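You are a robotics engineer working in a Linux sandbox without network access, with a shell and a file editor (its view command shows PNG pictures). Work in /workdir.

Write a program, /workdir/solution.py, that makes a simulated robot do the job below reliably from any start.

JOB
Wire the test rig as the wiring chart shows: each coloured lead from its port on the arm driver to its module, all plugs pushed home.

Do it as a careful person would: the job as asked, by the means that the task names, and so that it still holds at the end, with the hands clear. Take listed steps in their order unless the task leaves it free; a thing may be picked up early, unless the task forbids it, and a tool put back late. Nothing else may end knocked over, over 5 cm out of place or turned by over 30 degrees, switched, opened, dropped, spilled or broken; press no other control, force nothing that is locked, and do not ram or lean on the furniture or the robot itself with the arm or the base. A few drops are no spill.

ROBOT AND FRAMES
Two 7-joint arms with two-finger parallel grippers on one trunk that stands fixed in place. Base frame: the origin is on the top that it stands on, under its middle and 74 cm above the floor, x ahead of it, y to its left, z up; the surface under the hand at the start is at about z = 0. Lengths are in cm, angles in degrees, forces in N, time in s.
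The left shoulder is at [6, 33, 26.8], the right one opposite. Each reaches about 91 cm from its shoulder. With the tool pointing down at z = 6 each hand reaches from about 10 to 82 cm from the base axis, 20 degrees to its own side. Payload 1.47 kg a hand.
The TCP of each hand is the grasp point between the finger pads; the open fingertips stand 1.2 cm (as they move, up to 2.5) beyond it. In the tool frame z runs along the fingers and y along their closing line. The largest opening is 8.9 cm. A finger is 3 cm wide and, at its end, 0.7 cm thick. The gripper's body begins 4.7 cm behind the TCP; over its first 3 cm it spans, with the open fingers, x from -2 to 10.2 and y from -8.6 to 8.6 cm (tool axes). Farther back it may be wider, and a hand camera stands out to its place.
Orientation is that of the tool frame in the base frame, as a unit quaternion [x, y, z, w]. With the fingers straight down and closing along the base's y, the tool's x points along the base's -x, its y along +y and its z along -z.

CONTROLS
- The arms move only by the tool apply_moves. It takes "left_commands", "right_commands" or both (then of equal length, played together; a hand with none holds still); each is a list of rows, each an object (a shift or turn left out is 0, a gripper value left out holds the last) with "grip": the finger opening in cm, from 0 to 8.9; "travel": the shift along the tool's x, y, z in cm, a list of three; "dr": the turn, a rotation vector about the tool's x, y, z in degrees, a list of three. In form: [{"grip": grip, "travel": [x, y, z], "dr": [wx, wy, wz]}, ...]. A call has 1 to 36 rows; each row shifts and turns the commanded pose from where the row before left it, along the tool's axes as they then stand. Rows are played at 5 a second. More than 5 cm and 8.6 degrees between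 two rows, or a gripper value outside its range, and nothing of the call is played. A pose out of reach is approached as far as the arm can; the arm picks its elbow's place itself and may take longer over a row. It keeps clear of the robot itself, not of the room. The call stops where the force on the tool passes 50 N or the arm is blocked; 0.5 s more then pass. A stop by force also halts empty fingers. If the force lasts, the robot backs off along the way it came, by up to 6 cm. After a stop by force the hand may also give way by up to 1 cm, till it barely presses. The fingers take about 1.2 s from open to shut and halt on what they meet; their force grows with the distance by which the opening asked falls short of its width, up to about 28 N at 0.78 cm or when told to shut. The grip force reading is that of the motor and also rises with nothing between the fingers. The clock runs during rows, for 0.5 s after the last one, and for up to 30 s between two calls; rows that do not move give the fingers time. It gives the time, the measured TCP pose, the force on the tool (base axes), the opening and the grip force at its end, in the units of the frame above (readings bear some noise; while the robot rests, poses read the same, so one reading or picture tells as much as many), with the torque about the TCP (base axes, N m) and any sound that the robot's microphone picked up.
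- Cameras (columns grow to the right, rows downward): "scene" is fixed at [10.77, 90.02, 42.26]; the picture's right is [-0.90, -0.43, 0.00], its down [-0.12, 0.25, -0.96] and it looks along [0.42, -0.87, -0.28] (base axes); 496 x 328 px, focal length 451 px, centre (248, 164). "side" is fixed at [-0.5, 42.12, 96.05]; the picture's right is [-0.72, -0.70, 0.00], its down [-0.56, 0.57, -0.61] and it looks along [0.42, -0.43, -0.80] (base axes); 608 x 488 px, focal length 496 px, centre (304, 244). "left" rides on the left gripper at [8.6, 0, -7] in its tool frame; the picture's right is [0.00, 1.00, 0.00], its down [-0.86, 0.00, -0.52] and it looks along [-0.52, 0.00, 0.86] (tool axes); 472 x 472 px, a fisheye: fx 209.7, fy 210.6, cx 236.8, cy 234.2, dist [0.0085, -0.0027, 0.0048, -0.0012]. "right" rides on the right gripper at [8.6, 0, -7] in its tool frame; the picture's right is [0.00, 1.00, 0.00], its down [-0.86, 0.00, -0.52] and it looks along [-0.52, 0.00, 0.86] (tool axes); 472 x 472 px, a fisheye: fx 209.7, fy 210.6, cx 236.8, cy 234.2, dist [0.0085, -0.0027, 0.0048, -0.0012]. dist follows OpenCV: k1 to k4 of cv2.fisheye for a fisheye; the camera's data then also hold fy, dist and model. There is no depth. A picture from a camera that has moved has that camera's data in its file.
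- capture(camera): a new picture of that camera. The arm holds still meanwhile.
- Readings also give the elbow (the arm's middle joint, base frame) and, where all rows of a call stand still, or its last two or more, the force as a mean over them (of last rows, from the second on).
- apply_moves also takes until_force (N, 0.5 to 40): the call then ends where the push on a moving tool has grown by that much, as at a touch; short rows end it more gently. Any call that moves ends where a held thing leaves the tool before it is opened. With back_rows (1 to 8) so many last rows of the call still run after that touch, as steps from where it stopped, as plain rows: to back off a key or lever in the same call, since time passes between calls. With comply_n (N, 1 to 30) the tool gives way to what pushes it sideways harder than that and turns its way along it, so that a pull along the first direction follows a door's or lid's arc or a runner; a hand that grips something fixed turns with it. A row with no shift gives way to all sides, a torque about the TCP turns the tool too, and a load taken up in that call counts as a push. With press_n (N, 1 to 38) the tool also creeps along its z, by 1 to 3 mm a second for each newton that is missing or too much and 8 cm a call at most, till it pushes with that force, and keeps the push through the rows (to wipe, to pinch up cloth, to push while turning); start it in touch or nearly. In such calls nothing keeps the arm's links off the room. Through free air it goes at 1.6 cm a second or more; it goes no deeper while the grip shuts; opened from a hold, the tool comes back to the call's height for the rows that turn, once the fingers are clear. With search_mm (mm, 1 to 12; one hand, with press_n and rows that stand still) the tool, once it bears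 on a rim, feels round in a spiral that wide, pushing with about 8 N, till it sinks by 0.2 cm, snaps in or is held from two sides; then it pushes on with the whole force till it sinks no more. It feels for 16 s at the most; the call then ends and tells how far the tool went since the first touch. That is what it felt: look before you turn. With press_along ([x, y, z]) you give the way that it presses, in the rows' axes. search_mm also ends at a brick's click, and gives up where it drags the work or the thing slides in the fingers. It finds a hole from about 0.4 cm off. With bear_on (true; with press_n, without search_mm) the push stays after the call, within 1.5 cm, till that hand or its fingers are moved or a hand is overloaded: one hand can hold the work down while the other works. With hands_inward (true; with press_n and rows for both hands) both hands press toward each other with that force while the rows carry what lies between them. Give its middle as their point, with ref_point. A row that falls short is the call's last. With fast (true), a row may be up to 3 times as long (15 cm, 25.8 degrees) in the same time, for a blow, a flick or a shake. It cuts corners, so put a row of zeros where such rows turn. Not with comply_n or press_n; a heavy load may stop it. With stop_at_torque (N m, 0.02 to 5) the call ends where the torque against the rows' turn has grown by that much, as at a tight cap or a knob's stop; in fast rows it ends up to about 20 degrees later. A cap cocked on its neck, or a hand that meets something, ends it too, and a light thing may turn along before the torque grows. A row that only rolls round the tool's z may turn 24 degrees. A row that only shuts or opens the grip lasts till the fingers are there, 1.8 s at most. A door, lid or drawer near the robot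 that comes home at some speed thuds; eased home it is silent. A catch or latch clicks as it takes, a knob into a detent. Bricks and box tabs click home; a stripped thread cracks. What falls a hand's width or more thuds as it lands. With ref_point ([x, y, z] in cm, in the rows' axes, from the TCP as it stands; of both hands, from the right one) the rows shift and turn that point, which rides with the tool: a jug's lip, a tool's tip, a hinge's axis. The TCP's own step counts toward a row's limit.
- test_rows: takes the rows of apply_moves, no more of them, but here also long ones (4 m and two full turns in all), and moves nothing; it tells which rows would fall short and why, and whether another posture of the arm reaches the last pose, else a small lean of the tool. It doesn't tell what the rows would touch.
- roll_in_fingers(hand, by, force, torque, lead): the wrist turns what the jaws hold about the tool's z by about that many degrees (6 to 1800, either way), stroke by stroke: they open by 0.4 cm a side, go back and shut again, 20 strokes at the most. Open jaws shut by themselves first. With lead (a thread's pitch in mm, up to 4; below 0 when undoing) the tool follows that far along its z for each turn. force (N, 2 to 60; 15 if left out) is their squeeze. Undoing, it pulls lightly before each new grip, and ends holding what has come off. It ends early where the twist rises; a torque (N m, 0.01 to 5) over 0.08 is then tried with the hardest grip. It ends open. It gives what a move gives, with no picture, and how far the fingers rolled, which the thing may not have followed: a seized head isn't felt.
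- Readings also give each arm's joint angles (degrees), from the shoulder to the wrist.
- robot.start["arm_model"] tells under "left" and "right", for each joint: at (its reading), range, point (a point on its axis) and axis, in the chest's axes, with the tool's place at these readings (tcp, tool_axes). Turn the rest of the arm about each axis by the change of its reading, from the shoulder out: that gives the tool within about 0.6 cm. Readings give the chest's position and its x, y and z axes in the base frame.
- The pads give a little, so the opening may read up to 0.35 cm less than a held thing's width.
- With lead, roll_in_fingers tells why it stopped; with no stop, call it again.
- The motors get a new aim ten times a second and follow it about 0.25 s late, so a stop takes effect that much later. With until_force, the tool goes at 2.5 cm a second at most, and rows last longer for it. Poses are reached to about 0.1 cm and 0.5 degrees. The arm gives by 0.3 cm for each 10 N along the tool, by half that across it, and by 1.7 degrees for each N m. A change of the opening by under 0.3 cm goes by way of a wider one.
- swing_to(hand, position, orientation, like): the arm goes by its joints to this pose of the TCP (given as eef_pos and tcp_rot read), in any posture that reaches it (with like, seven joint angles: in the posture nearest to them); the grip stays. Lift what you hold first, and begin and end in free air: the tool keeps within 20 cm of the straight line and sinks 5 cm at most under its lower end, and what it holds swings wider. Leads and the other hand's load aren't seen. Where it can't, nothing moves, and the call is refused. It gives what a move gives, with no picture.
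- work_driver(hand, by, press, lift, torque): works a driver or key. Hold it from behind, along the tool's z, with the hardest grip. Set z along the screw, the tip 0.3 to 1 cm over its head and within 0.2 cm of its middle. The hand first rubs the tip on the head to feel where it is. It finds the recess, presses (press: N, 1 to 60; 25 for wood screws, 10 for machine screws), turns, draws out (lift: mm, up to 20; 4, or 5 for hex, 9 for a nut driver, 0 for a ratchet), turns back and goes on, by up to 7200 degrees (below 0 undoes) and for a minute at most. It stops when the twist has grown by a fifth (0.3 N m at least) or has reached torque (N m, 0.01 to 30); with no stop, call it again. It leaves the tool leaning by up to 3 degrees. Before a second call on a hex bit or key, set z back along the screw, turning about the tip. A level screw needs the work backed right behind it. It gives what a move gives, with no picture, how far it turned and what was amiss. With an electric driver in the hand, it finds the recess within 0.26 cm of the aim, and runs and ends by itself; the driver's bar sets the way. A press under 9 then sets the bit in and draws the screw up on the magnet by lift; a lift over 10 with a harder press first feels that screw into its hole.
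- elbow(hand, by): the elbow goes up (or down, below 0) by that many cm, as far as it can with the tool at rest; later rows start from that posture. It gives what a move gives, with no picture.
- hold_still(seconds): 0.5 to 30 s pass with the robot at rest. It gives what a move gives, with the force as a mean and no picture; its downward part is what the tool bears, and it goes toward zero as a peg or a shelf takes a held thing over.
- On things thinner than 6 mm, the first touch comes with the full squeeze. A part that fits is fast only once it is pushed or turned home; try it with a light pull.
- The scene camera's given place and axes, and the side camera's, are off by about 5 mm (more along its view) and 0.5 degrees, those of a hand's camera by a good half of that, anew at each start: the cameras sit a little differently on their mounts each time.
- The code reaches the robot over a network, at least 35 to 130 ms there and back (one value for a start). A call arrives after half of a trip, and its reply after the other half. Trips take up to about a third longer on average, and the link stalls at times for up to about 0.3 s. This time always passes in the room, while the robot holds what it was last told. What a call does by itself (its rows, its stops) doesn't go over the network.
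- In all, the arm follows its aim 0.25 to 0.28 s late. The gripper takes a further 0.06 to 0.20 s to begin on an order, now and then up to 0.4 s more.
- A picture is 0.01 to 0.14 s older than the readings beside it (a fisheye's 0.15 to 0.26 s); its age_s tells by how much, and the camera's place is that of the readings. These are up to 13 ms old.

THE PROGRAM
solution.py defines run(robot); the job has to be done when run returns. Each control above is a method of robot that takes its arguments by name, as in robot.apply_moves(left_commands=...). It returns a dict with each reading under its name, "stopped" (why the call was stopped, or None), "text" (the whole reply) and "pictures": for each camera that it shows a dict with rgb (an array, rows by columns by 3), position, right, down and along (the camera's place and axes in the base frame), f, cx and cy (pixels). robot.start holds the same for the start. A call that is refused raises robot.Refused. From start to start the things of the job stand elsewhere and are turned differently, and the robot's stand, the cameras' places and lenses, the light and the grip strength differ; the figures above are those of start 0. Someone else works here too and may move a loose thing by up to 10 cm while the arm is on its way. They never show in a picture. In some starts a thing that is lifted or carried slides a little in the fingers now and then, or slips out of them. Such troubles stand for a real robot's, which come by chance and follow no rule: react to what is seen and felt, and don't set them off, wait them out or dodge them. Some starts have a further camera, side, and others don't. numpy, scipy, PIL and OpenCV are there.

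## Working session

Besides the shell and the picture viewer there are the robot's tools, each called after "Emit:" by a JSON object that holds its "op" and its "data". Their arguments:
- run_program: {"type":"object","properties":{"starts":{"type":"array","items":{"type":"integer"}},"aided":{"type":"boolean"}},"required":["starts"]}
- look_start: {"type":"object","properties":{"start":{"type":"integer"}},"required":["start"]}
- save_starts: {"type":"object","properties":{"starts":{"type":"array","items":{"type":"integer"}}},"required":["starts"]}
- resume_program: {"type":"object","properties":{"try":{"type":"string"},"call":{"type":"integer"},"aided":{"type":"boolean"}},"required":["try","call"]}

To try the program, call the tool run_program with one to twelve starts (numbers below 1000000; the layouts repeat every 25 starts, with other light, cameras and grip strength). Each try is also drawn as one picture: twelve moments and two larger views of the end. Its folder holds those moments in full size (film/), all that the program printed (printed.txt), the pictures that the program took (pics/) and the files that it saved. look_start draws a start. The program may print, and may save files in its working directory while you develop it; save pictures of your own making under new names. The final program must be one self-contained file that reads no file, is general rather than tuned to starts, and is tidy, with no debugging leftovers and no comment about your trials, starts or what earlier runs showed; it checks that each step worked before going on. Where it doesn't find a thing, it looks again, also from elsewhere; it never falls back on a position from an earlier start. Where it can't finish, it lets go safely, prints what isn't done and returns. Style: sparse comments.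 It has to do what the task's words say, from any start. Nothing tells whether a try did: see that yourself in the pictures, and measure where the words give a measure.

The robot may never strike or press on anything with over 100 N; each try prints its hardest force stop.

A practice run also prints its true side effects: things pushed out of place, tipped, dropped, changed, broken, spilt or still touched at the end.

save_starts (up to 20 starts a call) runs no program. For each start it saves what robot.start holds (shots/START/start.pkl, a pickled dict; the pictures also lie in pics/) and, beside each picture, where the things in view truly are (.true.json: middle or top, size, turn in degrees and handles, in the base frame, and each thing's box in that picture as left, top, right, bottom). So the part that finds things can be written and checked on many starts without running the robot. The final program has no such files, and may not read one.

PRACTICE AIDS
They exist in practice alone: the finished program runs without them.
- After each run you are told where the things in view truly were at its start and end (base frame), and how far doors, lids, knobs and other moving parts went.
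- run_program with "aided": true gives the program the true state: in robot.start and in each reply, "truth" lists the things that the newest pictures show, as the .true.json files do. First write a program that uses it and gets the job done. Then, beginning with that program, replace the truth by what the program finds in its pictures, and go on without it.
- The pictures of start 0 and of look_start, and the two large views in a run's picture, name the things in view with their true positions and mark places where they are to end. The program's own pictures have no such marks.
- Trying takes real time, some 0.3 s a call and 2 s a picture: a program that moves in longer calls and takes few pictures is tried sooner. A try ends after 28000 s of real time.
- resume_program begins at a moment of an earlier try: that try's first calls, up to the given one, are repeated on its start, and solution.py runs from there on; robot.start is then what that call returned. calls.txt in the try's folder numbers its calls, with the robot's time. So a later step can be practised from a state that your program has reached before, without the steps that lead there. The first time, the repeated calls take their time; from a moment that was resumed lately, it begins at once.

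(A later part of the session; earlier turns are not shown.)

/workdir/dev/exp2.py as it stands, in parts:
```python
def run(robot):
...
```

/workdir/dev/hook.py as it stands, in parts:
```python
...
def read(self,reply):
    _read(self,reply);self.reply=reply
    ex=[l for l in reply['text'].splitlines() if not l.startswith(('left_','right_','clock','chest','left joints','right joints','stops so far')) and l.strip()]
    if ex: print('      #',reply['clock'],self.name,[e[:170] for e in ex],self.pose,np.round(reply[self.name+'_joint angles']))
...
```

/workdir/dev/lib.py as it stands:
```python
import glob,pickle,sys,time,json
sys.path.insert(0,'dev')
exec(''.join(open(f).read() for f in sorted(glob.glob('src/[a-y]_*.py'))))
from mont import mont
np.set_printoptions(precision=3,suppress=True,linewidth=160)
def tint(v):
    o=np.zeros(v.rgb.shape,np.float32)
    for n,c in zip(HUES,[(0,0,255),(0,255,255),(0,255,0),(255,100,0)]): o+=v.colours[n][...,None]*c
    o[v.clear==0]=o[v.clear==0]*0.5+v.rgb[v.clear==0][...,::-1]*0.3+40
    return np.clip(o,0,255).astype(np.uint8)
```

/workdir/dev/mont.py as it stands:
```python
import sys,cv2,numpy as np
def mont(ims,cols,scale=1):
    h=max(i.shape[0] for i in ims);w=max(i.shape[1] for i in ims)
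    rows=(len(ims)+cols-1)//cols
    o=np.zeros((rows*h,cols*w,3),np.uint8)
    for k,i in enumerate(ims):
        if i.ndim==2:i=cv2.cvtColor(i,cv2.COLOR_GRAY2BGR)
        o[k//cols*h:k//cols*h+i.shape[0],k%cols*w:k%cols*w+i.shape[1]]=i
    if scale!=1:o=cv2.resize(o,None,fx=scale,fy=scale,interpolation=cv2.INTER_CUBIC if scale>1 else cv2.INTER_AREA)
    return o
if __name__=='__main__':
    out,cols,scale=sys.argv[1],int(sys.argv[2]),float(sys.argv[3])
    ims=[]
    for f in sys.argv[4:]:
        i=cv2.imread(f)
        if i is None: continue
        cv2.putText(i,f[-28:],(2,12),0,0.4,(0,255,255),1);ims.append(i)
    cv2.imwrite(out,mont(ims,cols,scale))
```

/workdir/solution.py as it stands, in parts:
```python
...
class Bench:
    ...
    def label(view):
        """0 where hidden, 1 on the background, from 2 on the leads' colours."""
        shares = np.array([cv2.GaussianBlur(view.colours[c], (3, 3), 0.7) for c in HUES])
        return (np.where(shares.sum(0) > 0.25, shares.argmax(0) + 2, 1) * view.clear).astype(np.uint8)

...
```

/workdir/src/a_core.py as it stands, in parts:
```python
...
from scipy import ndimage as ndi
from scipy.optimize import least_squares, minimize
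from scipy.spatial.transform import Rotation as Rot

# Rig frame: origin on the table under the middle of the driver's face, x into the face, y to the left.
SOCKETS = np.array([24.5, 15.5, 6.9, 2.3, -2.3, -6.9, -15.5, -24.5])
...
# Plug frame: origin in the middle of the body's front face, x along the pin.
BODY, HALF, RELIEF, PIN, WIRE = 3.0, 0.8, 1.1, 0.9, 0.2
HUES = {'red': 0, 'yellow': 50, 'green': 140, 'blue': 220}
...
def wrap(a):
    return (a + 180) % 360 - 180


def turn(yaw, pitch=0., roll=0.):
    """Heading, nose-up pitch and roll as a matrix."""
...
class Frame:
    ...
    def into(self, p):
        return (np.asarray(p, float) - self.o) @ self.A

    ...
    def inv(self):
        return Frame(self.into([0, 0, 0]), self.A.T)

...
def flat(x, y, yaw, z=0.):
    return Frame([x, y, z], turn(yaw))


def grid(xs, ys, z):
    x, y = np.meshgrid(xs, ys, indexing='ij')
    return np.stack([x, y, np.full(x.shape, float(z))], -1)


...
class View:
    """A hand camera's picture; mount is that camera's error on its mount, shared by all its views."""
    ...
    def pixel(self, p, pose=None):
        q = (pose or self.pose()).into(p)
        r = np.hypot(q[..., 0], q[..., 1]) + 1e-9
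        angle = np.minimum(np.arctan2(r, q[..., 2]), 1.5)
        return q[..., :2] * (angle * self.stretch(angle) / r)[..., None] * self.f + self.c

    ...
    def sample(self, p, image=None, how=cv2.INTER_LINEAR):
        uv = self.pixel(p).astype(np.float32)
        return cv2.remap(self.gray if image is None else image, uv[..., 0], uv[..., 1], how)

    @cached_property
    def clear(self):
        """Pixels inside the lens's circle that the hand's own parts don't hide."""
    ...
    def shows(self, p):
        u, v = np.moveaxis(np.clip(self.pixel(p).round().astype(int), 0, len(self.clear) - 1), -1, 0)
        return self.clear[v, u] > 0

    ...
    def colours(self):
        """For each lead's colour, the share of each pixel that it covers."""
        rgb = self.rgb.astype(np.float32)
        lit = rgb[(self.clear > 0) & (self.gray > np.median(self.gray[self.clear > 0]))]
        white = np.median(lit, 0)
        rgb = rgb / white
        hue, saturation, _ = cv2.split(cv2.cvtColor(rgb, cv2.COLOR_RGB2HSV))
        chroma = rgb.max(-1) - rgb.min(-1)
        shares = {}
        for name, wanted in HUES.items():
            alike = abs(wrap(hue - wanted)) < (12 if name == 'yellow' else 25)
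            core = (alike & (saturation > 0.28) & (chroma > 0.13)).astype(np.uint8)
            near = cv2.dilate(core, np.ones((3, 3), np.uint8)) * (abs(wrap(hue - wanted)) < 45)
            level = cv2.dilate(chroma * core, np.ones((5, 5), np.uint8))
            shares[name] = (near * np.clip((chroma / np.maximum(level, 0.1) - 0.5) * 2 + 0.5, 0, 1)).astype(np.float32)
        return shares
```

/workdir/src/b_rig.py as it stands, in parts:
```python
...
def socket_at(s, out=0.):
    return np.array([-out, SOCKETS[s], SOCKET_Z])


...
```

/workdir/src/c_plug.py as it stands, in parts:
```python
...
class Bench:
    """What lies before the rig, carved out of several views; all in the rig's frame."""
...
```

```bash
cd /workdir && cat > dev/logs.py <<'E'
def load(run):
    d=pickle.load(open(f'runs/{run}/log.pkl','rb'))
    rig=Frame(*d['rig'])
    for e in d['log']:
        e['view']=View(e['pic'],d['mount'][e['hand']],e['width'])
    return d['log'],rig
def surveys(log,tag='survey'):
    out=[];cur=[]
    for e in log:
        if e['tag']==tag: cur.append(e)
        if cur and (e['tag']!=tag or len(cur)==4): out.append(cur);cur=[]
    return out
E
cat > /tmp/a.py <<'E'
exec(open('dev/lib.py').read());exec(open('dev/logs.py').read())
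log,rig=load('006_start11')
S=surveys(log);print(len(S))
ims=[]
for k in (2,6):
    for e in S[k]: ims.append(e['view'].rgb[...,::-1])
cv2.imwrite('v/a.png',mont(ims,4,0.85))
import cProfile
cProfile.run('b=Bench([e["view"] for e in S[2]],rig)',sort='cumtime')
E
python3 /tmp/a.py | head -40
```

```text
9
         1192092 function calls (1191745 primitive calls) in 11.706 seconds

   Ordered by: cumulative time

   ncalls  tottime  percall  cumtime  percall filename:lineno(function)
        1    0.000    0.000   11.706   11.706 {built-in method builtins.exec}
        1    0.000    0.000   11.705   11.705 <string>:1(<module>)
        1    0.040    0.040   11.705   11.705 <string>:343(__init__)
        4    0.041    0.010    9.996    2.499 <string>:366(find_plugs)
       18    0.005    0.000    8.480    0.471 <string>:299(fit_plug)
        6    0.001    0.000    8.298    1.383 <string>:392(fit_loose)
       36    0.001    0.000    8.153    0.226 _util.py:684(inner)
       36    0.004    0.000    8.151    0.226 least_squares.py:266(least_squares)
     2001    0.016    0.000    7.435    0.004 _differentiable_functions.py:413(__call__)
     2001    0.007    0.000    7.411    0.004 least_squares.py:262(__call__)
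     2001    0.091    0.000    7.403    0.004 <string>:326(<lambda>)
     2019    0.128    0.000    7.273    0.004 <string>:312(drawn)
       36    0.001    0.000    7.204    0.200 trf.py:113(trf)
       36    0.034    0.001    7.202    0.200 trf.py:415(trf_no_bounds)
     5801    1.914    0.000    6.543    0.001 <string>:274(outline_distance)
      295    0.023    0.000    6.522    0.022 _numdiff.py:278(approx_derivative)
      295    0.046    0.000    6.412    0.022 _numdiff.py:663(_dense_difference)
     1685    0.028    0.000    6.341    0.004 _numdiff.py:871(__call__)
      295    0.002    0.000    5.781    0.020 _differentiable_functions.py:739(jac)
      295    0.004    0.000    5.765    0.020 _differentiable_functions.py:702(_update_jac)
      259    0.007    0.000    5.758    0.022 _differentiable_functions.py:438(__call__)
    17683    1.438    0.000    2.351    0.000 <string>:98(pixel)
    19315    0.908    0.000    1.231    0.000 _index_tricks_impl.py:344(__getitem__)
        4    0.119    0.030    1.209    0.302 _morphology.py:2436(distance_transform_edt)
      611    0.003    0.000    1.189    0.002 _differentiable_functions.py:696(_update_fun)
      316    0.002    0.000    1.082    0.003 _differentiable_functions.py:732(fun)
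    17301    0.760    0.000    1.041    0.000 numeric.py:1219(roll)
       92    0.002    0.000    1.001    0.011 <string>:116(sample)
       36    0.004    0.000    0.921    0.026 _differentiable_functions.py:533(__init__)
        4    0.889    0.222    0.889    0.222 {built-in method scipy.ndimage._nd_image.euclidean_feature_transform}
    38279    0.586    0.000    0.586    0.000 {method 'reduce' of 'numpy.ufunc' objects}
     2073    0.065    0.000    0.553    0.000 <string>:308(place)
    17683    0.514    0.000    0.514    0.000 <string>:94(stretch)
        4    0.004    0.001    0.492    0.123 <string>:357(label)Traceback (most recent call last):
  File "/tmp/a.py", line 9, in <module>
    cProfile.run('b=Bench([e["view"] for e in S[2]],rig)',sort='cumtime')
    ~~~~~~~~~~~~^^^^^^^^^^^^^^^^^^^^^^^^^^^^^^^^^^^^^^^^^^^^^^^^^^^^^^^^^
    return _pyprofile._Utils(Profile).run(statement, filename, sort)
           ~~~~~~~~~~~~~~~~~~~~~~~~~~~~~~^^^^^^^^^^^^^^^^^^^^^^^^^^^
    self._show(prof, filename, sort)
    ~~~~~~~~~~^^^^^^^^^^^^^^^^^^^^^^
    prof.print_stats(sort)
    ~~~~~~~~~~~~~~~~^^^^^^
    pstats.Stats(self).strip_dirs().sort_stats(*sort).print_stats()
    ~~~~~~~~~~~~~~~~~~~~~~~~~~~~~~~~~~~~~~~~~~~~~~~~~~~~~~~~~~~~~^^
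    self.print_line(func)
    ~~~~~~~~~~~~~~~^^^^^^
    print(func_std_string(func), file=self.stream)
    ~~~~~^^^^^^^^^^^^^^^^^^^^^^^^^^^^^^^^^^^^^^^^^
BrokenPipeError: [Errno 32] Broken pipe
```

View /workdir/v/a.png

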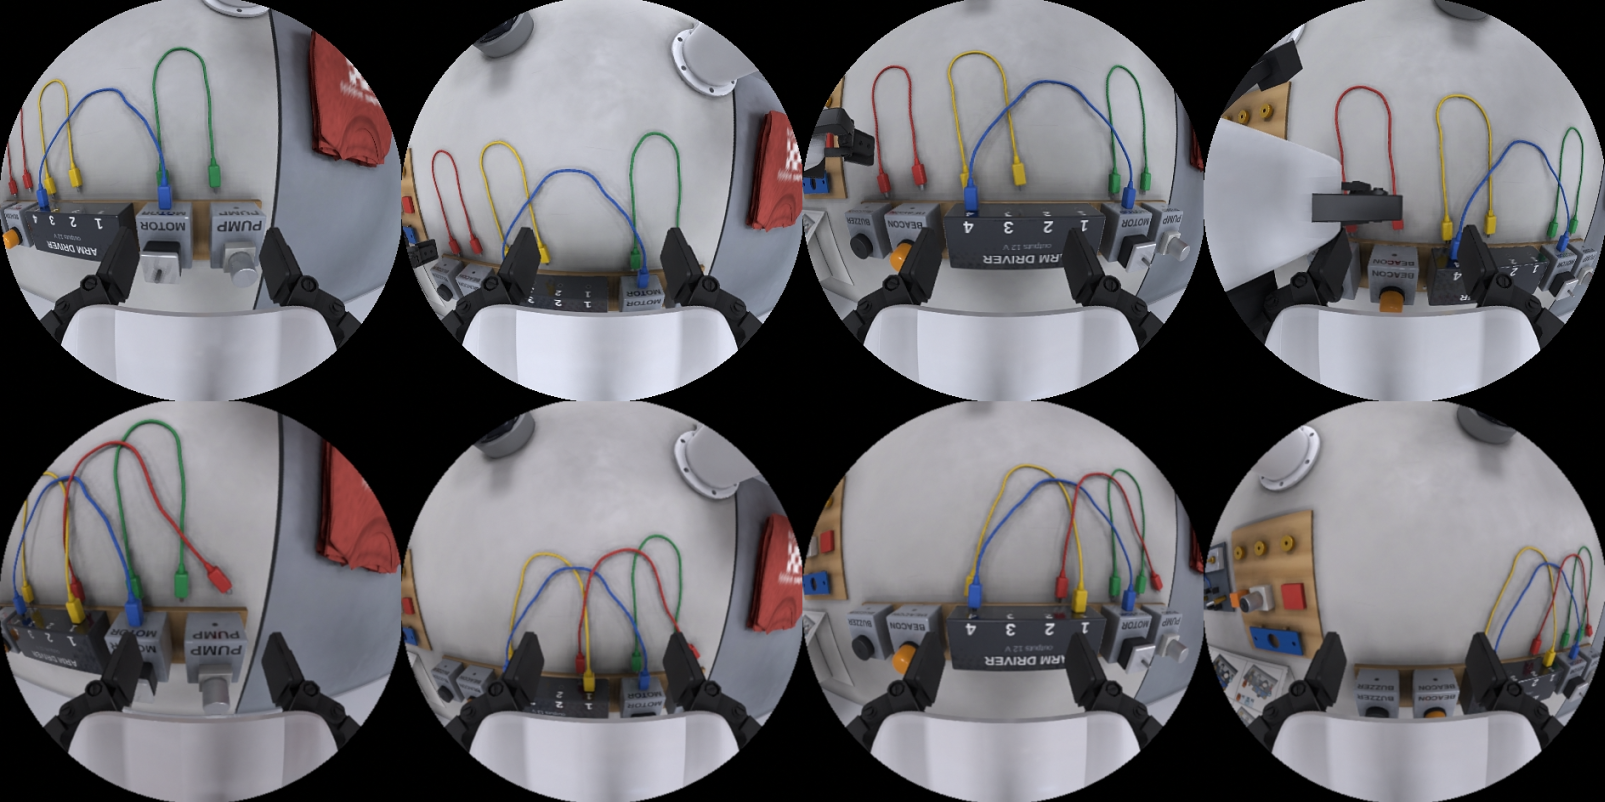

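```bash
cd /workdir && cp -r src src_old && cat > src/c_plug.py <<'E'


def plug_parts():
    """Corner points of the plug's convex parts: body, strain relief, start of the wire."""
    r = 0.29
    rounds = [np.array(d) / np.linalg.norm(d) for d in itertools.product((0, 1), repeat=3) if any(d)]
    body = [c * ([BODY / 2 - r, HALF - r, HALF - r] + r * d) - [BODY / 2, 0, 0]
            for c in np.array(list(itertools.product((-1, 1), repeat=3))) for d in rounds]
    a = np.linspace(0, 2 * np.pi, 10, endpoint=False)

    def ring(x, radius):
        return np.c_[np.full(len(a), x), radius * np.cos(a), radius * np.sin(a)]
    return [np.array(body), np.r_[ring(-BODY, 0.49), ring(-TAIL, 0.26)], np.r_[ring(-TAIL, WIRE), ring(-TAIL - 0.8, WIRE)]]


PARTS = plug_parts()


def silhouette(view, eye, plug, pixels, parts=PARTS):
    """How far pixels lie outside the plug's outline, the outline's normal there and its point on the plug."""
    found = []
    for part in parts:
        uv = view.pixel(plug.out(part), eye)
        a = cv2.convexHull(uv.astype(np.float32), returnPoints=False)[:, 0]
        b = np.append(a[1:], a[0])
        edge = uv[b] - uv[a]
        length = np.maximum(np.hypot(*edge.T), 1e-9)
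        normal = edge[:, ::-1] * [1, -1] / length[:, None]
        beyond = pixels @ normal.T - (uv[a] * normal).sum(1)
        k = beyond.argmax(1)
        t = np.clip(((pixels - uv[a[k]]) * edge[k]).sum(1) / length[k] ** 2, 0, 1)[:, None]
        found.append(np.column_stack([beyond[np.arange(len(k)), k], normal[k], part[a[k]] * (1 - t) + part[b[k]] * t]))
    found = np.array(found)
    found = found[found[..., 0].argmin(0), np.arange(len(pixels))]
    return found[:, 0], found[:, 1:3], found[:, 3:]


def plug_window(view, colour, plug, margin, held):
    """Usable pixels on and around the plug, with their share of its colour."""
    uv = view.pixel(plug.out(np.concatenate(PARTS[:2])))
    lo, hi = np.clip([uv.min(0) - margin, uv.max(0) + margin + 1], 0, len(view.gray)).astype(int)
    pixels = grid(np.arange(lo[0], hi[0]), np.arange(lo[1], hi[1]), 0)[..., :2].reshape(-1, 2)
    u, v = pixels.astype(int).T
    usable = silhouette(view, view.pose(), plug, pixels, PARTS[:2])[0] < margin
    whole = usable.sum()
    usable &= sum(view.colours[c][v, u] for c in HUES if c != colour) < 0.3
    if not held:
        usable &= view.clear[v, u] > 0
    if usable.sum() > max(30, 0.55 * whole):
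        return view, view.pose(), pixels[usable], view.colours[colour][v, u][usable]


def fit_plug(views, colour, guess, spread, margins=(6, 3), held=False):
    """Fit the plug's silhouette, starting at guess.

    spread: how far x, y, z, yaw, pitch and roll may be expected to differ from it (0: fixed).
    Gives the pose and the overlap of model and picture (0 to 1) in each view that shows the plug.
    """
    scale = np.diag(spread)[np.array(spread) > 0]
    step = np.zeros(len(scale))

    def place(step):
        x = step @ scale
        return guess * flat(-BODY / 2, 0, 0) * Frame(x[:3], turn(*x[3:])) * flat(BODY / 2, 0, 0)

    def drawn(distance, soft):
        return 1 / (1 + np.exp(np.clip(4 * (distance + 0.18) / soft, -20, 20)))

    for margin in margins:
        windows = [w for v in views if (w := plug_window(v, colour, place(step), margin, held))]
        if not windows:
            return place(step), []
        soft = margin / 2.2
        for _ in range(10):
            plug, nudged = place(step), [place(step + d) for d in np.eye(len(step)) * 0.01]
            normal_matrix, pull = np.eye(len(step)) * 0.25, -0.25 * step
            for view, eye, pixels, seen in windows:
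                distance, normal, point = silhouette(view, eye, plug, pixels)
                model = drawn(distance, soft)
                uv = view.pixel(np.array([p.out(point) for p in [plug] + nudged]), eye)
                slope = ((uv[1:] - uv[0]) * normal).sum(-1) * (400 / soft * model * (1 - model))
                weighted = slope / np.hypot(1, (seen - model) / 0.3)
                normal_matrix += weighted @ slope.T
                pull += weighted @ (seen - model)
            change = np.clip(np.linalg.solve(normal_matrix, pull), -1, 1)
            step += change
            if abs(change).max() < 0.02:
                break
    plug = place(step)
    models = [(drawn(silhouette(view, eye, plug, pixels)[0], 1.), seen) for view, eye, pixels, seen in windows]
    return plug, [np.minimum(*m).sum() / max(np.maximum(*m).sum(), 1) for m in models]
E
cat > src/d_bench.py <<'E'


class Plug:
    def __init__(self, pose, socket=None, quality=1.):
        self.pose, self.socket, self.quality = pose, socket, quality
        self.tail = pose.out([-TAIL, 0, 0])


def resample(path, n):
    along = np.r_[0, np.cumsum(np.linalg.norm(np.diff(path, axis=0), axis=1))]
    return np.column_stack([np.interp(np.linspace(0, along[-1], n), along, x) for x in path.T])


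class Bench:
    """The leads before the rig, carved out of several views; all in the rig's frame.

    plugs[colour] holds the plugs found, wires[colour] points along the wire from the first of them on.
    """
    RES = np.array([0.25, 0.25, 0.3])
    LOW = np.array([-42, -44, 0.2])
    SHAPE = (168, 353, 24)

    def __init__(self, views, rig):
        self.views, self.rig = views, rig
        cells = np.indices(self.SHAPE, np.int16).reshape(3, -1).T
        least, shares, count = np.ones(len(cells)), np.zeros((len(cells), len(HUES)), np.float32), np.zeros(len(cells))
        for view in views:
            blurred = cv2.GaussianBlur(np.dstack(list(view.colours.values())), (5, 5), 0.8)
            points = rig.out(self.where(cells))
            seen, shown = view.sample(points, blurred), view.shows(points)
            least = np.minimum(least, np.where(shown, seen.sum(1), 1))
            shares, count = shares + seen * shown[:, None], count + shown
            cells, least, shares, count = (a[least > 0.15] for a in (cells, least, shares, count))
        self.plugs, self.wires = {}, {}
        for n, colour in enumerate(HUES):
            own = (shares[:, n] > 0.4 * shares.sum(1)) & (shares[:, n] > 0.7) & (count >= 2)
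            score = np.zeros(self.SHAPE, np.float32)
            score[tuple(cells[count >= 2].T)] = 0.02
            score[tuple(cells[own].T)] = (least * np.minimum(shares[:, n] / np.maximum(count, 1) + 0.3, 1))[own]
            self.plugs[colour] = self.find_plugs(colour, score > 0.25)
            self.wires[colour] = self.trace(self.plugs[colour], score)

    def where(self, cells):
        return self.LOW + cells * self.RES

    def find_plugs(self, colour, filled):
        points = self.where(np.argwhere(filled))
        found = []
        for s in range(len(SOCKETS)):
            home = Frame(socket_at(s))
            if (abs(home.into(points) - [-BODY / 2, 0, 0]) < [BODY / 2, HALF, HALF]).all(1).sum() > 200:
                pose, overlap = fit_plug(self.views, colour, self.rig * home, (0.5, 0, 0, 0, 0, 0))
                if overlap and np.median(overlap) > 0.7:
                    found.append(Plug(self.rig.inv() * pose, s, np.median(overlap)))
        ball = np.linalg.norm((np.indices((5, 5, 3)).T - [2, 2, 1]).T * self.RES[:, None, None, None], axis=0) < 0.62
        core = ndi.binary_erosion(filled, ball, mask=filled)
        blobs, count = ndi.label(core, np.ones((3, 3, 3)))
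        cells, names = self.where(np.argwhere(core)), blobs[core]
        for n in np.argsort(-np.bincount(names, minlength=count + 1))[:count]:
            blob = cells[names == n]
            for _ in range(3):
                for plug in found:
                    blob = blob[~(abs(plug.pose.into(blob) - [-2, 0, 0]) < [2.8, 1.2, 1.8]).all(1)]
                if not 12 < len(blob) < 2000:
                    break
                end = blob[np.argmax(np.linalg.norm(blob - blob.mean(0), axis=1))]
                part = np.linalg.norm(blob - end, axis=1) < (2.6 if np.linalg.norm(end - blob.mean(0)) > 2.2 else 9)
                plug = self.fit_loose(colour, blob[part], points)
                if plug and all(np.linalg.norm(p.pose.out([-1.5, 0, 0]) - plug.pose.out([-1.5, 0, 0])) > 1.4 for p in found):
                    found.append(plug)
                blob = blob[~part]
        return sorted(found, key=lambda p: (p.socket is None, -p.quality))[:2]

    def fit_loose(self, colour, core, points):
        middle = core.mean(0)
        ring = points[abs(np.linalg.norm(points - middle, axis=1) - 3.2) < 0.8]
        if len(ring) < 5:
            return None
        along = np.linalg.svd((core - middle)[:, :2], full_matrices=False)[2][0]
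        along *= -np.sign(((ring - middle)[:, :2] @ along).mean()) or 1
        yaw = np.degrees(np.arctan2(along[1], along[0]))
        best = Plug(Frame(), None, 0.)
        for by in (0, 180, 60, 300, 120, 240):
            guess = self.rig * flat(*middle[:2], yaw + by, max(HALF, middle[2] - 0.3)) * flat(BODY / 2, 0, 0)
            pose, overlap = fit_plug(self.views, colour, guess, (0.5, 0.5, 0.2, 15, 4, 4))
            if len(overlap) > 1 and np.median(overlap) > best.quality and pose.out([-1.5, 0, 0])[2] > 0.4:
                best = Plug(self.rig.inv() * pose, None, np.median(overlap))
            if best.quality > 0.86 or by == 180 and not 0.5 < best.quality < 0.8:
                break
        return best if best.quality > 0.72 else None

    def trace(self, plugs, score):
        """The cheapest way over the colour's cells from one plug's tail to the other's, or as far as it leads."""
        if not plugs:
            return None
        top, height = score.max(2), (self.LOW[2] + self.RES[2] * (score ** 4 @ np.arange(self.SHAPE[2])) / ((score ** 4).sum(2) + 1e-12))
        toll = np.where(top > 0.1, 1 / (top + 0.1) ** 2, np.where(top > 0, 25, 150))
        spots = self.where(np.dstack([*np.indices(top.shape), 0 * top]))
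        for plug in plugs:
            toll[(abs(flat(*plug.pose.o[:2], plug.pose.yaw).into(spots)[..., :2] - [-1.5, 0]) < [2, 1.2]).all(-1)] = 150
        index = np.arange(top.size).reshape(top.shape)
        links = [(index[:len(index) - i, max(-j, 0):index.shape[1] - max(j, 0)].ravel(), i * index.shape[1] + j, np.hypot(i, j))
                 for i, j in ((0, 1), (1, 0), (1, 1), (1, -1))]
        a, b, length = (np.concatenate(x) for x in zip(*[(a, a + d, np.full(len(a), n)) for a, d, n in links]))
        graph = csr_matrix(((toll.flat[a] + toll.flat[b]) * length, (a, b)), (top.size, top.size))
        ends = [np.argmin(np.linalg.norm((spots - p.tail)[..., :2], axis=-1)) for p in plugs]
        cost, before = dijkstra(graph, False, ends[0], True)
        if len(ends) == 1:
            steps = dijkstra(csr_matrix((length, (a, b)), graph.shape).multiply(
                csr_matrix((np.ones(top.size - 1), (np.delete(before, ends[0]), np.delete(index, ends[0]))), graph.shape)).T + 0, False, ends[0])
            ends.append(0)
        path = [ends[1]]
        while path[-1] != ends[0]:
            path.append(before[path[-1]])
        path = np.array(path[::-1])
        points = spots.reshape(-1, 3)[path]
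        sure = np.r_[True, top.flat[path[1:-1]] > 0.3, True] if len(path) > 1 else [True]
        points[:, 2] = height.flat[path]
        points[0, 2], points[-1, 2] = plugs[0].tail[2], plugs[-1].tail[2] if len(plugs) > 1 else points[-1, 2]
        points[:, 2] = ndi.median_filter(np.interp(np.arange(len(path)), np.flatnonzero(sure), points[sure, 2]), 7, mode='nearest')
        return resample(ndi.gaussian_filter1d(points, 1.5, axis=0, mode='nearest'), KNOTS)
E
python3 - <<'E'
import re
p='/workdir/src/a_core.py';s=open(p).read()
s=s.replace("BODY, HALF, RELIEF, PIN, WIRE = 3.0, 0.8, 1.1, 0.9, 0.2","BODY, HALF, TAIL, PIN, WIRE = 3.0, 0.8, 4.1, 0.9, 0.2\nKNOTS = 61")
s=s.replace("from scipy.optimize import least_squares, minimize\n","from scipy.optimize import least_squares\nfrom scipy.sparse import csr_matrix\nfrom scipy.sparse.csgraph import dijkstra\n")
s=s.replace("""        uv = self.pixel(p).astype(np.float32)
        return cv2.remap(self.gray if image is None else image, uv[..., 0], uv[..., 1], how)
""","""        image = self.gray if image is None else image
        uv = np.resize(self.pixel(p).astype(np.float32), (p.size // 3000 + 1, 1000, 2))
        values = cv2.remap(image, uv, None, how).reshape(-1, *image.shape[2:])
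        return values[:p.size // 3].reshape(*p.shape[:-1], *image.shape[2:])
""")
open(p,'w').write(s)
E
cat >> dev/lib.py <<'E'
BGR={'red':(0,0,255),'yellow':(0,200,220),'green':(0,170,0),'blue':(255,100,0)}
def topview(b,k=9,wires=None):
    xs=np.arange(3,-40,-1/k);ys=np.arange(42,-42,-1/k)
    ims=[];
    P=b.rig.out(grid(xs,ys,0.3))
    acc=np.zeros((len(xs),len(ys),3));w=np.zeros((len(xs),len(ys)))+1e-9
    for v in b.views:
        d=np.linalg.norm(P-v.pose().o,axis=-1);ww=v.shows(P)*(20/d)**30
        acc+=v.sample(P,v.rgb)[...,::-1]*ww[...,None];w+=ww
    im=(acc/w[...,None]*0.5+110).astype(np.uint8)
    px=lambda p:(int((42-p[1])*k),int((3-p[0])*k))
    for c in HUES:
        W=b.wires[c]
        if W is not None:
            for i in range(len(W)-1): cv2.line(im,px(W[i]),px(W[i+1]),BGR[c],1+int(W[i,2]>0.55)+int(W[i,2]>1.5)+int(W[i,2]>3))
        for p in b.plugs[c]:
            q=p.pose.out([[0,.8,0],[0.9,0,0],[0,-.8,0],[-3,-.8,0],[-3,.8,0]])
            cv2.polylines(im,[np.array([px(a) for a in q])],True,BGR[c],2 if p.socket is not None else 1)
    for y in SOCKETS: cv2.circle(im,px((0.5,y)),3,(0,0,0),-1)
    return im
def show(b):
    for c in HUES:
        W=b.wires[c]
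        print('  %-6s'%c,' | '.join('%s (%.2f %.2f %.2f) y%.0f p%.0f q%.2f'%(p.socket,*p.pose.o,p.pose.yaw,p.pose.pitch,p.quality) for p in b.plugs[c]),'L=%.1f'%np.linalg.norm(np.diff(W,axis=0),axis=1).sum() if W is not None else '')
E
sed -i 's/^        if len(ends) == 1:$/        if len(ends) == 1:\n            return None\n        if 0:/' src/d_bench.py
cat > /tmp/a.py <<'E'
exec(open('dev/lib.py').read());exec(open('dev/logs.py').read())
ims=[]
for run,ks in(('006_start11',(0,1,2,3,4,5,6,7)),('006_start2',(0,3,4,5))):
  log,rig=load(run)
  S=surveys(log)
  for k in ks:
    t=time.time();b=Bench([e["view"] for e in S[k]],rig);print(run,k,time.time()-t);show(b);ims.append(topview(b,7))
    if k in(1,2): print(b.wires['blue'][:30:2].T)
cv2.imwrite('v/a.png',mont(ims,3))
E
python3 /tmp/a.py
```

```text
006_start11 0 11.435768127441406
  red    None (-2.68 -15.23 0.88) y9 p1 q0.93 
  yellow None (-2.52 -0.51 0.85) y10 p1 q0.95 | None (-1.31 -7.63 0.88) y10 p1 q0.94 L=37.9
  green  None (-2.11 22.02 0.80) y5 p-0 q0.94 | None (-1.51 14.78 0.86) y4 p0 q0.91 L=37.8
  blue   None (-6.70 10.87 0.85) y-6 p1 q0.93 | None (-7.44 3.72 0.83) y-6 p0 q0.92 L=38.0
006_start11 1 7.058093547821045
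  red    None (-2.69 -15.23 0.88) y9 p1 q0.94 
  yellow None (-2.52 -0.53 0.85) y10 p0 q0.95 | None (-1.32 -7.64 0.87) y10 p1 q0.94 L=37.9
  green  None (-2.10 22.01 0.81) y5 p-0 q0.93 | None (-1.49 14.85 0.79) y5 p-1 q0.91 L=38.0
  blue   1 (0.04 15.50 4.00) y-0 p0 q0.91 | None (-7.36 3.55 0.84) y-13 p0 q0.93 L=38.2
[[ -4.144  -5.414  -6.666  -7.892  -9.104 -10.332 -11.511 -12.746 -13.971 -15.194 -16.422 -17.617 -18.824 -20.083 -21.244]
 [ 15.5    15.5    15.5    15.569  15.75   15.946  16.334  16.538  16.757  16.984  17.225  17.64   17.991  17.943  17.454]
 [  4.      3.896   3.65    3.321   2.995   2.753   2.458   2.24    1.978   1.705   1.494   1.325   1.176   1.005   0.907]]
006_start11 2 6.404015779495239
  red     
  yellow None (-2.53 -0.52 0.86) y10 p1 q0.95 | None (-1.33 -7.63 0.81) y10 p-1 q0.91 L=37.9
  green  None (-2.10 22.01 0.77) y5 p-1 q0.93 | None (-1.50 14.86 0.76) y6 p-1 q0.91 L=37.9
  blue   1 (0.04 15.50 4.00) y-0 p0 q0.91 | 5 (0.16 -6.90 4.00) y-0 p0 q0.85 L=38.3
[[ -4.144  -5.399  -6.611  -7.752  -8.828  -9.917 -10.981 -11.946 -12.837 -13.707 -14.594 -15.588 -16.551 -17.21  -17.494]
 [ 15.5    15.368  15.105  14.656  14.046  13.477  12.843  12.05   11.163  10.293   9.428   8.691   7.921   6.852   5.614]
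 [  3.986   3.837   3.545   3.195   2.891   2.544   2.237   1.991   1.772   1.433   1.125   0.818   0.5     0.349   0.353]]
006_start11 3 7.118865251541138
  red    None (-2.68 -15.27 0.80) y6 p-3 q0.91 | None (-1.59 -22.41 0.77) y4 p-5 q0.90 L=37.9
  yellow 2 (0.04 6.90 4.00) y-0 p0 q0.91 | None (-1.14 -7.85 0.82) y-4 p-1 q0.91 L=37.9
  green  None (-2.11 22.01 0.79) y5 p-0 q0.93 | None (-1.50 14.86 0.78) y6 p-1 q0.92 L=37.9
  blue   1 (0.03 15.50 4.00) y-0 p0 q0.90 | 5 (0.14 -6.90 4.00) y-0 p0 q0.88 L=38.3
006_start11 4 9.011813402175903
  red    None (-2.85 -15.22 0.98) y9 p1 q0.92 | None (-1.76 -22.37 0.94) y8 p-0 q0.91 L=37.8
  yellow 2 (-0.04 6.90 4.00) y-0 p0 q0.89 
  green  None (-2.18 22.08 0.68) y6 p-1 q0.91 | None (-1.62 14.80 0.81) y5 p-0 q0.91 L=9.7
  blue   1 (-0.03 15.50 4.00) y-0 p0 q0.90 | 5 (-0.61 -6.90 4.00) y-0 p0 q0.79 L=38.2
006_start11 5 11.181525468826294
  red    None (-0.93 2.21 3.95) y9 p12 q0.93 | None (-2.14 -22.56 0.97) y-41 p1 q0.90 L=37.6
  yellow 2 (-0.03 6.90 4.00) y-0 p0 q0.89 | None (-1.22 -8.03 0.82) y-9 p-0 q0.80 L=37.8
  green  None (-2.18 22.09 0.67) y6 p-1 q0.90 | None (-1.60 14.83 0.76) y5 p-0 q0.90 L=9.9
  blue   1 (-0.04 15.50 4.00) y-0 p0 q0.90 | 5 (-0.62 -6.90 4.00) y-0 p0 q0.77 L=38.4
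006_start11 6 10.393102645874023
  red    None (-1.13 5.24 0.88) y-1 p0 q0.92 | None (-3.01 26.05 0.72) y41 p-1 q0.87 L=38.1
  yellow 2 (-0.04 6.90 4.00) y-0 p0 q0.91 | None (-1.21 -8.01 0.88) y-10 p-0 q0.82 L=37.7
  green  None (-2.03 20.55 0.72) y-2 p-0 q0.92 | None (-1.60 14.82 0.77) y5 p-0 q0.91 L=9.8
  blue   1 (-0.06 15.50 4.00) y-0 p0 q0.90 | 5 (-0.63 -6.90 4.00) y-0 p0 q0.80 L=38.4
006_start11 7 15.552963018417358
  red    None (-5.99 22.77 0.79) y45 p-0 q0.90 | None (-0.99 4.86 1.02) y4 p2 q0.89 L=38.0
  yellow 2 (0.04 6.90 4.00) y-0 p0 q0.92 
  green  None (-1.66 21.06 0.83) y34 p0 q0.88 
  blue   5 (-0.57 -6.90 4.00) y-0 p0 q0.73 | None (-0.80 -3.59 2.19) y-33 p-11 q0.94 L=37.9
006_start2 0 10.273787021636963
  red    None (-10.90 -19.29 0.91) y29 p1 q0.89 | None (-7.43 -25.61 0.89) y29 p0 q0.89 L=8.8
  yellow None (-3.01 -4.80 0.81) y12 p-0 q0.93 | None (-1.50 -11.80 0.91) y13 p1 q0.92 L=37.7
  green  None (-12.65 15.78 0.86) y24 p0 q0.89 | None (-15.53 22.46 0.82) y25 p-0 q0.89 L=7.2
  blue   None (-1.93 13.82 0.85) y6 p0 q0.90 | None (-1.26 6.68 0.86) y6 p0 q0.90 L=38.1
006_start2 3 10.170618534088135
  red    None (-7.45 -25.58 0.92) y29 p1 q0.89 | None (-10.91 -19.28 0.93) y29 p1 q0.89 L=8.5
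  yellow None (-1.52 -11.79 0.97) y13 p3 q0.92 | None (-3.41 -2.07 0.83) y18 p-0 q0.92 L=37.9
  green  None (-12.65 15.80 0.84) y23 p0 q0.90 | None (-15.52 22.51 0.77) y25 p-1 q0.89 L=7.1
  blue   1 (0.00 15.50 4.00) y0 p0 q0.87 | None (-1.32 -8.40 1.30) y-30 p10 q0.91 L=38.3
006_start2 4 10.59443473815918
  red    None (-7.43 -25.61 0.89) y29 p1 q0.89 | None (-10.90 -19.27 0.93) y29 p2 q0.88 L=36.3
  yellow 6 (-0.12 -15.50 4.00) y0 p0 q0.86 | None (-2.43 -15.93 0.95) y16 p1 q0.82 L=5.1
  green  None (-15.52 22.49 0.79) y25 p-0 q0.89 
  blue   1 (-0.01 15.50 4.00) y0 p0 q0.83 | None (-10.87 -17.88 1.03) y-56 p0 q0.88 L=38.3
006_start2 5 29.082245111465454
  red    None (-10.81 -19.17 0.81) y30 p-1 q0.92 | None (-12.14 -20.37 3.18) y34 p-22 q0.89 L=6.0
  yellow None (-2.28 -15.78 0.75) y17 p1 q0.88 | None (-20.88 -35.34 7.89) y93 p62 q0.85 L=44.7
  green  None (-16.49 17.58 2.93) y55 p-14 q0.80 | None (-14.05 10.09 3.62) y-61 p30 q0.80 L=5.0
  blue   None (-10.98 -17.85 1.24) y-62 p8 q0.93 | None (-13.28 -19.74 5.62) y-91 p38 q0.90 L=3.1
```

View /workdir/v/a.png

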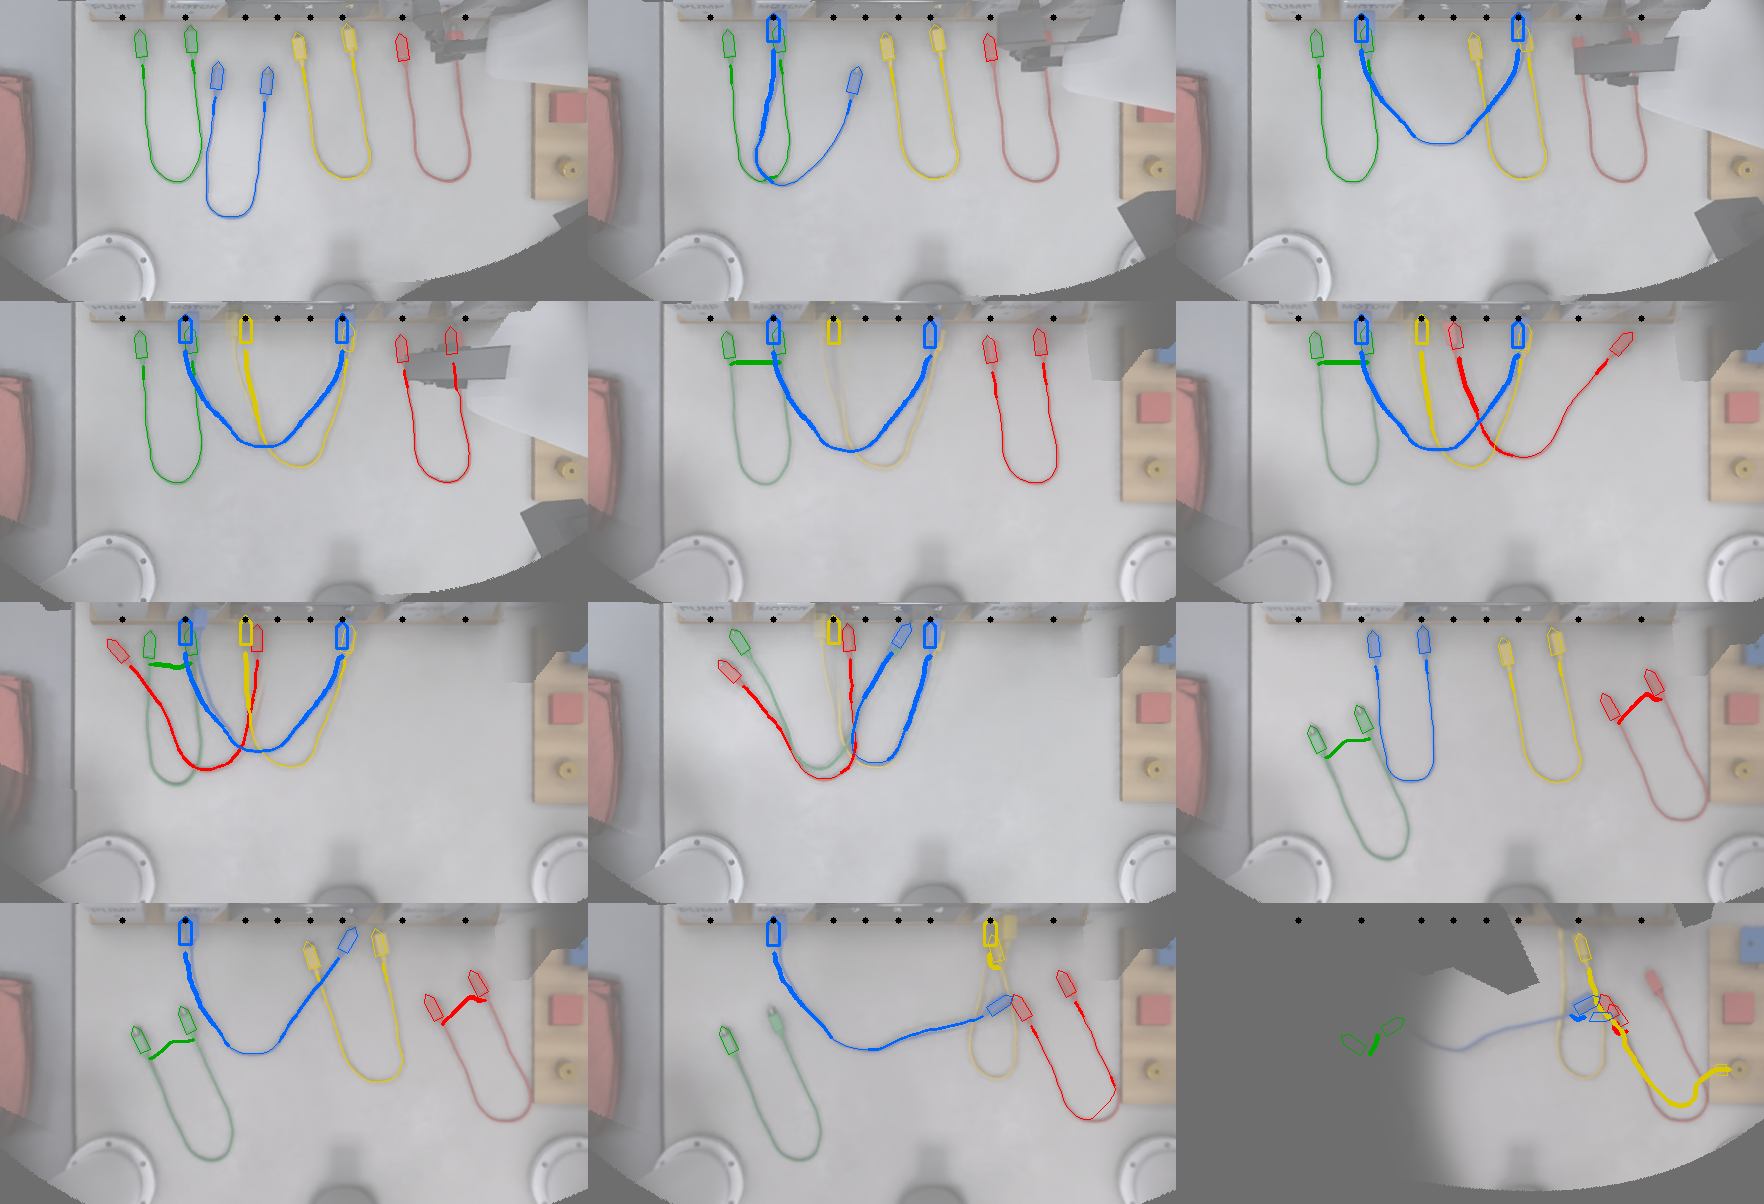

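```bash
cd /workdir && cat > /tmp/a.py <<'E'
exec(open('dev/lib.py').read());exec(open('dev/logs.py').read())
ims=[]
log,rig=load('006_start2')
S=surveys(log)
for e in S[3]: ims.append(e['view'].rgb[:330,:,::-1])
for e in S[3]: ims.append(tint(e['view'])[:330])
for e in S[3]:
    v=e['view'];rgb=v.rgb.astype(np.float32);lit = rgb[(v.clear > 0) & (v.gray > np.median(v.gray[v.clear > 0]))]
    rgb/=np.median(lit,0);ch=rgb.max(-1)-rgb.min(-1);ims.append(np.clip(ch*1000,0,255).astype(np.uint8)[:330])
cv2.imwrite('v/a.png',mont(ims,4))
E
python3 /tmp/a.py
```

```text
(no output)
```

View /workdir/v/a.png

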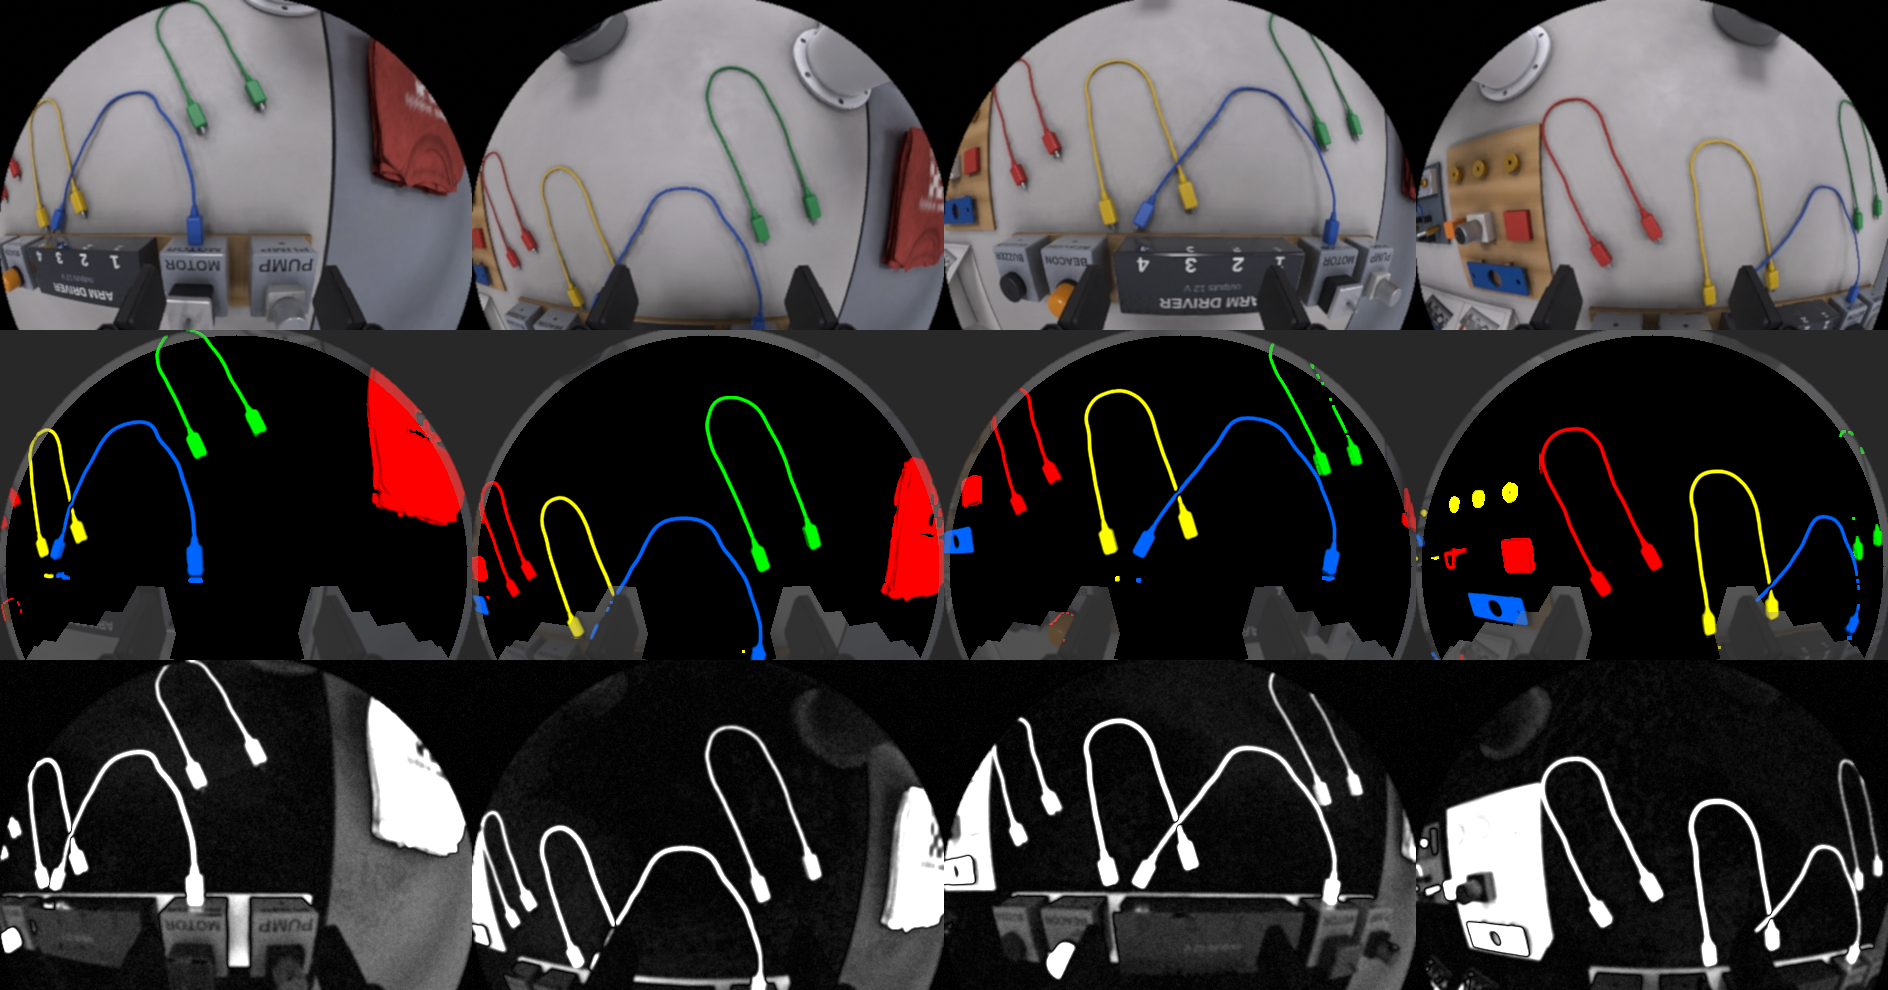

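```bash
cd /workdir && python3 - <<'E'
p='/workdir/src/a_core.py';s=open(p).read()
s=s.replace("""        shares = {}
        for name, wanted in HUES.items():
            alike = abs(wrap(hue - wanted)) < (12 if name == 'yellow' else 25)
            core = (alike & (saturation > 0.28) & (chroma > 0.13)).astype(np.uint8)
""","""        thin = cv2.morphologyEx(chroma, cv2.MORPH_TOPHAT, np.ones((6, 6), np.uint8))
        vivid = (saturation > 0.28) & (chroma > 0.13) | (thin > np.maximum(0.06, 0.6 * chroma))
        shares = {}
        for name, wanted in HUES.items():
            core = (vivid & (abs(wrap(hue - wanted)) < (12 if name == 'yellow' else 25))).astype(np.uint8)
""")
open(p,'w').write(s)
E
cat > /tmp/a.py <<'E'
exec(open('dev/lib.py').read());exec(open('dev/logs.py').read())
log,rig=load('006_start11')
S=surveys(log)
import cProfile,pstats
pr=cProfile.Profile();pr.enable()
b=Bench([e["view"] for e in S[5]],rig)
pr.disable();pstats.Stats(pr).sort_stats('cumtime').print_stats(22)
E
python3 /tmp/a.py | cut -c1-150; env | grep -i thread
```

```text
         467532 function calls (467480 primitive calls) in 9.358 seconds

   Ordered by: cumulative time
   List reduced from 320 to 22 due to restriction <22>

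   ncalls  tottime  percall  cumtime  percall filename:lineno(function)
        1    0.152    0.152    9.358    9.358 <string>:374(__init__)
        4    0.027    0.007    6.153    1.538 <string>:397(find_plugs)
       34    0.285    0.008    5.783    0.170 <string>:313(fit_plug)
        9    0.005    0.001    5.450    0.606 <string>:425(fit_loose)
     1591    1.791    0.001    3.191    0.002 <string>:279(silhouette)
     6064    1.401    0.000    2.107    0.000 <string>:101(pixel)
     4080    0.079    0.000    0.774    0.000 <string>:322(place)
      272    0.048    0.000    0.739    0.003 <string>:298(plug_window)
        4    0.517    0.129    0.683    0.171 <string>:443(trace)
    12425    0.656    0.000    0.656    0.000 {method 'reduce' of 'numpy.ufunc' objects}
        4    0.002    0.000    0.623    0.156 <string>:119(sample)
        4    0.046    0.011    0.578    0.144 <string>:141(shows)
    26191    0.559    0.000    0.575    0.000 <string>:42(out)
    10997    0.024    0.000    0.475    0.000 {method 'sum' of 'numpy.ndarray' objects}
        4    0.078    0.020    0.433    0.108 <string>:145(colours)
    12308    0.363    0.000    0.413    0.000 <string>:29(turn)
     6151    0.388    0.000    0.391    0.000 <string>:45(into)
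     8228    0.027    0.000    0.348    0.000 <string>:63(flat)
     6064    0.315    0.000    0.315    0.000 <string>:97(stretch)
    13037    0.076    0.000    0.223    0.000 <string>:48(__mul__)
```

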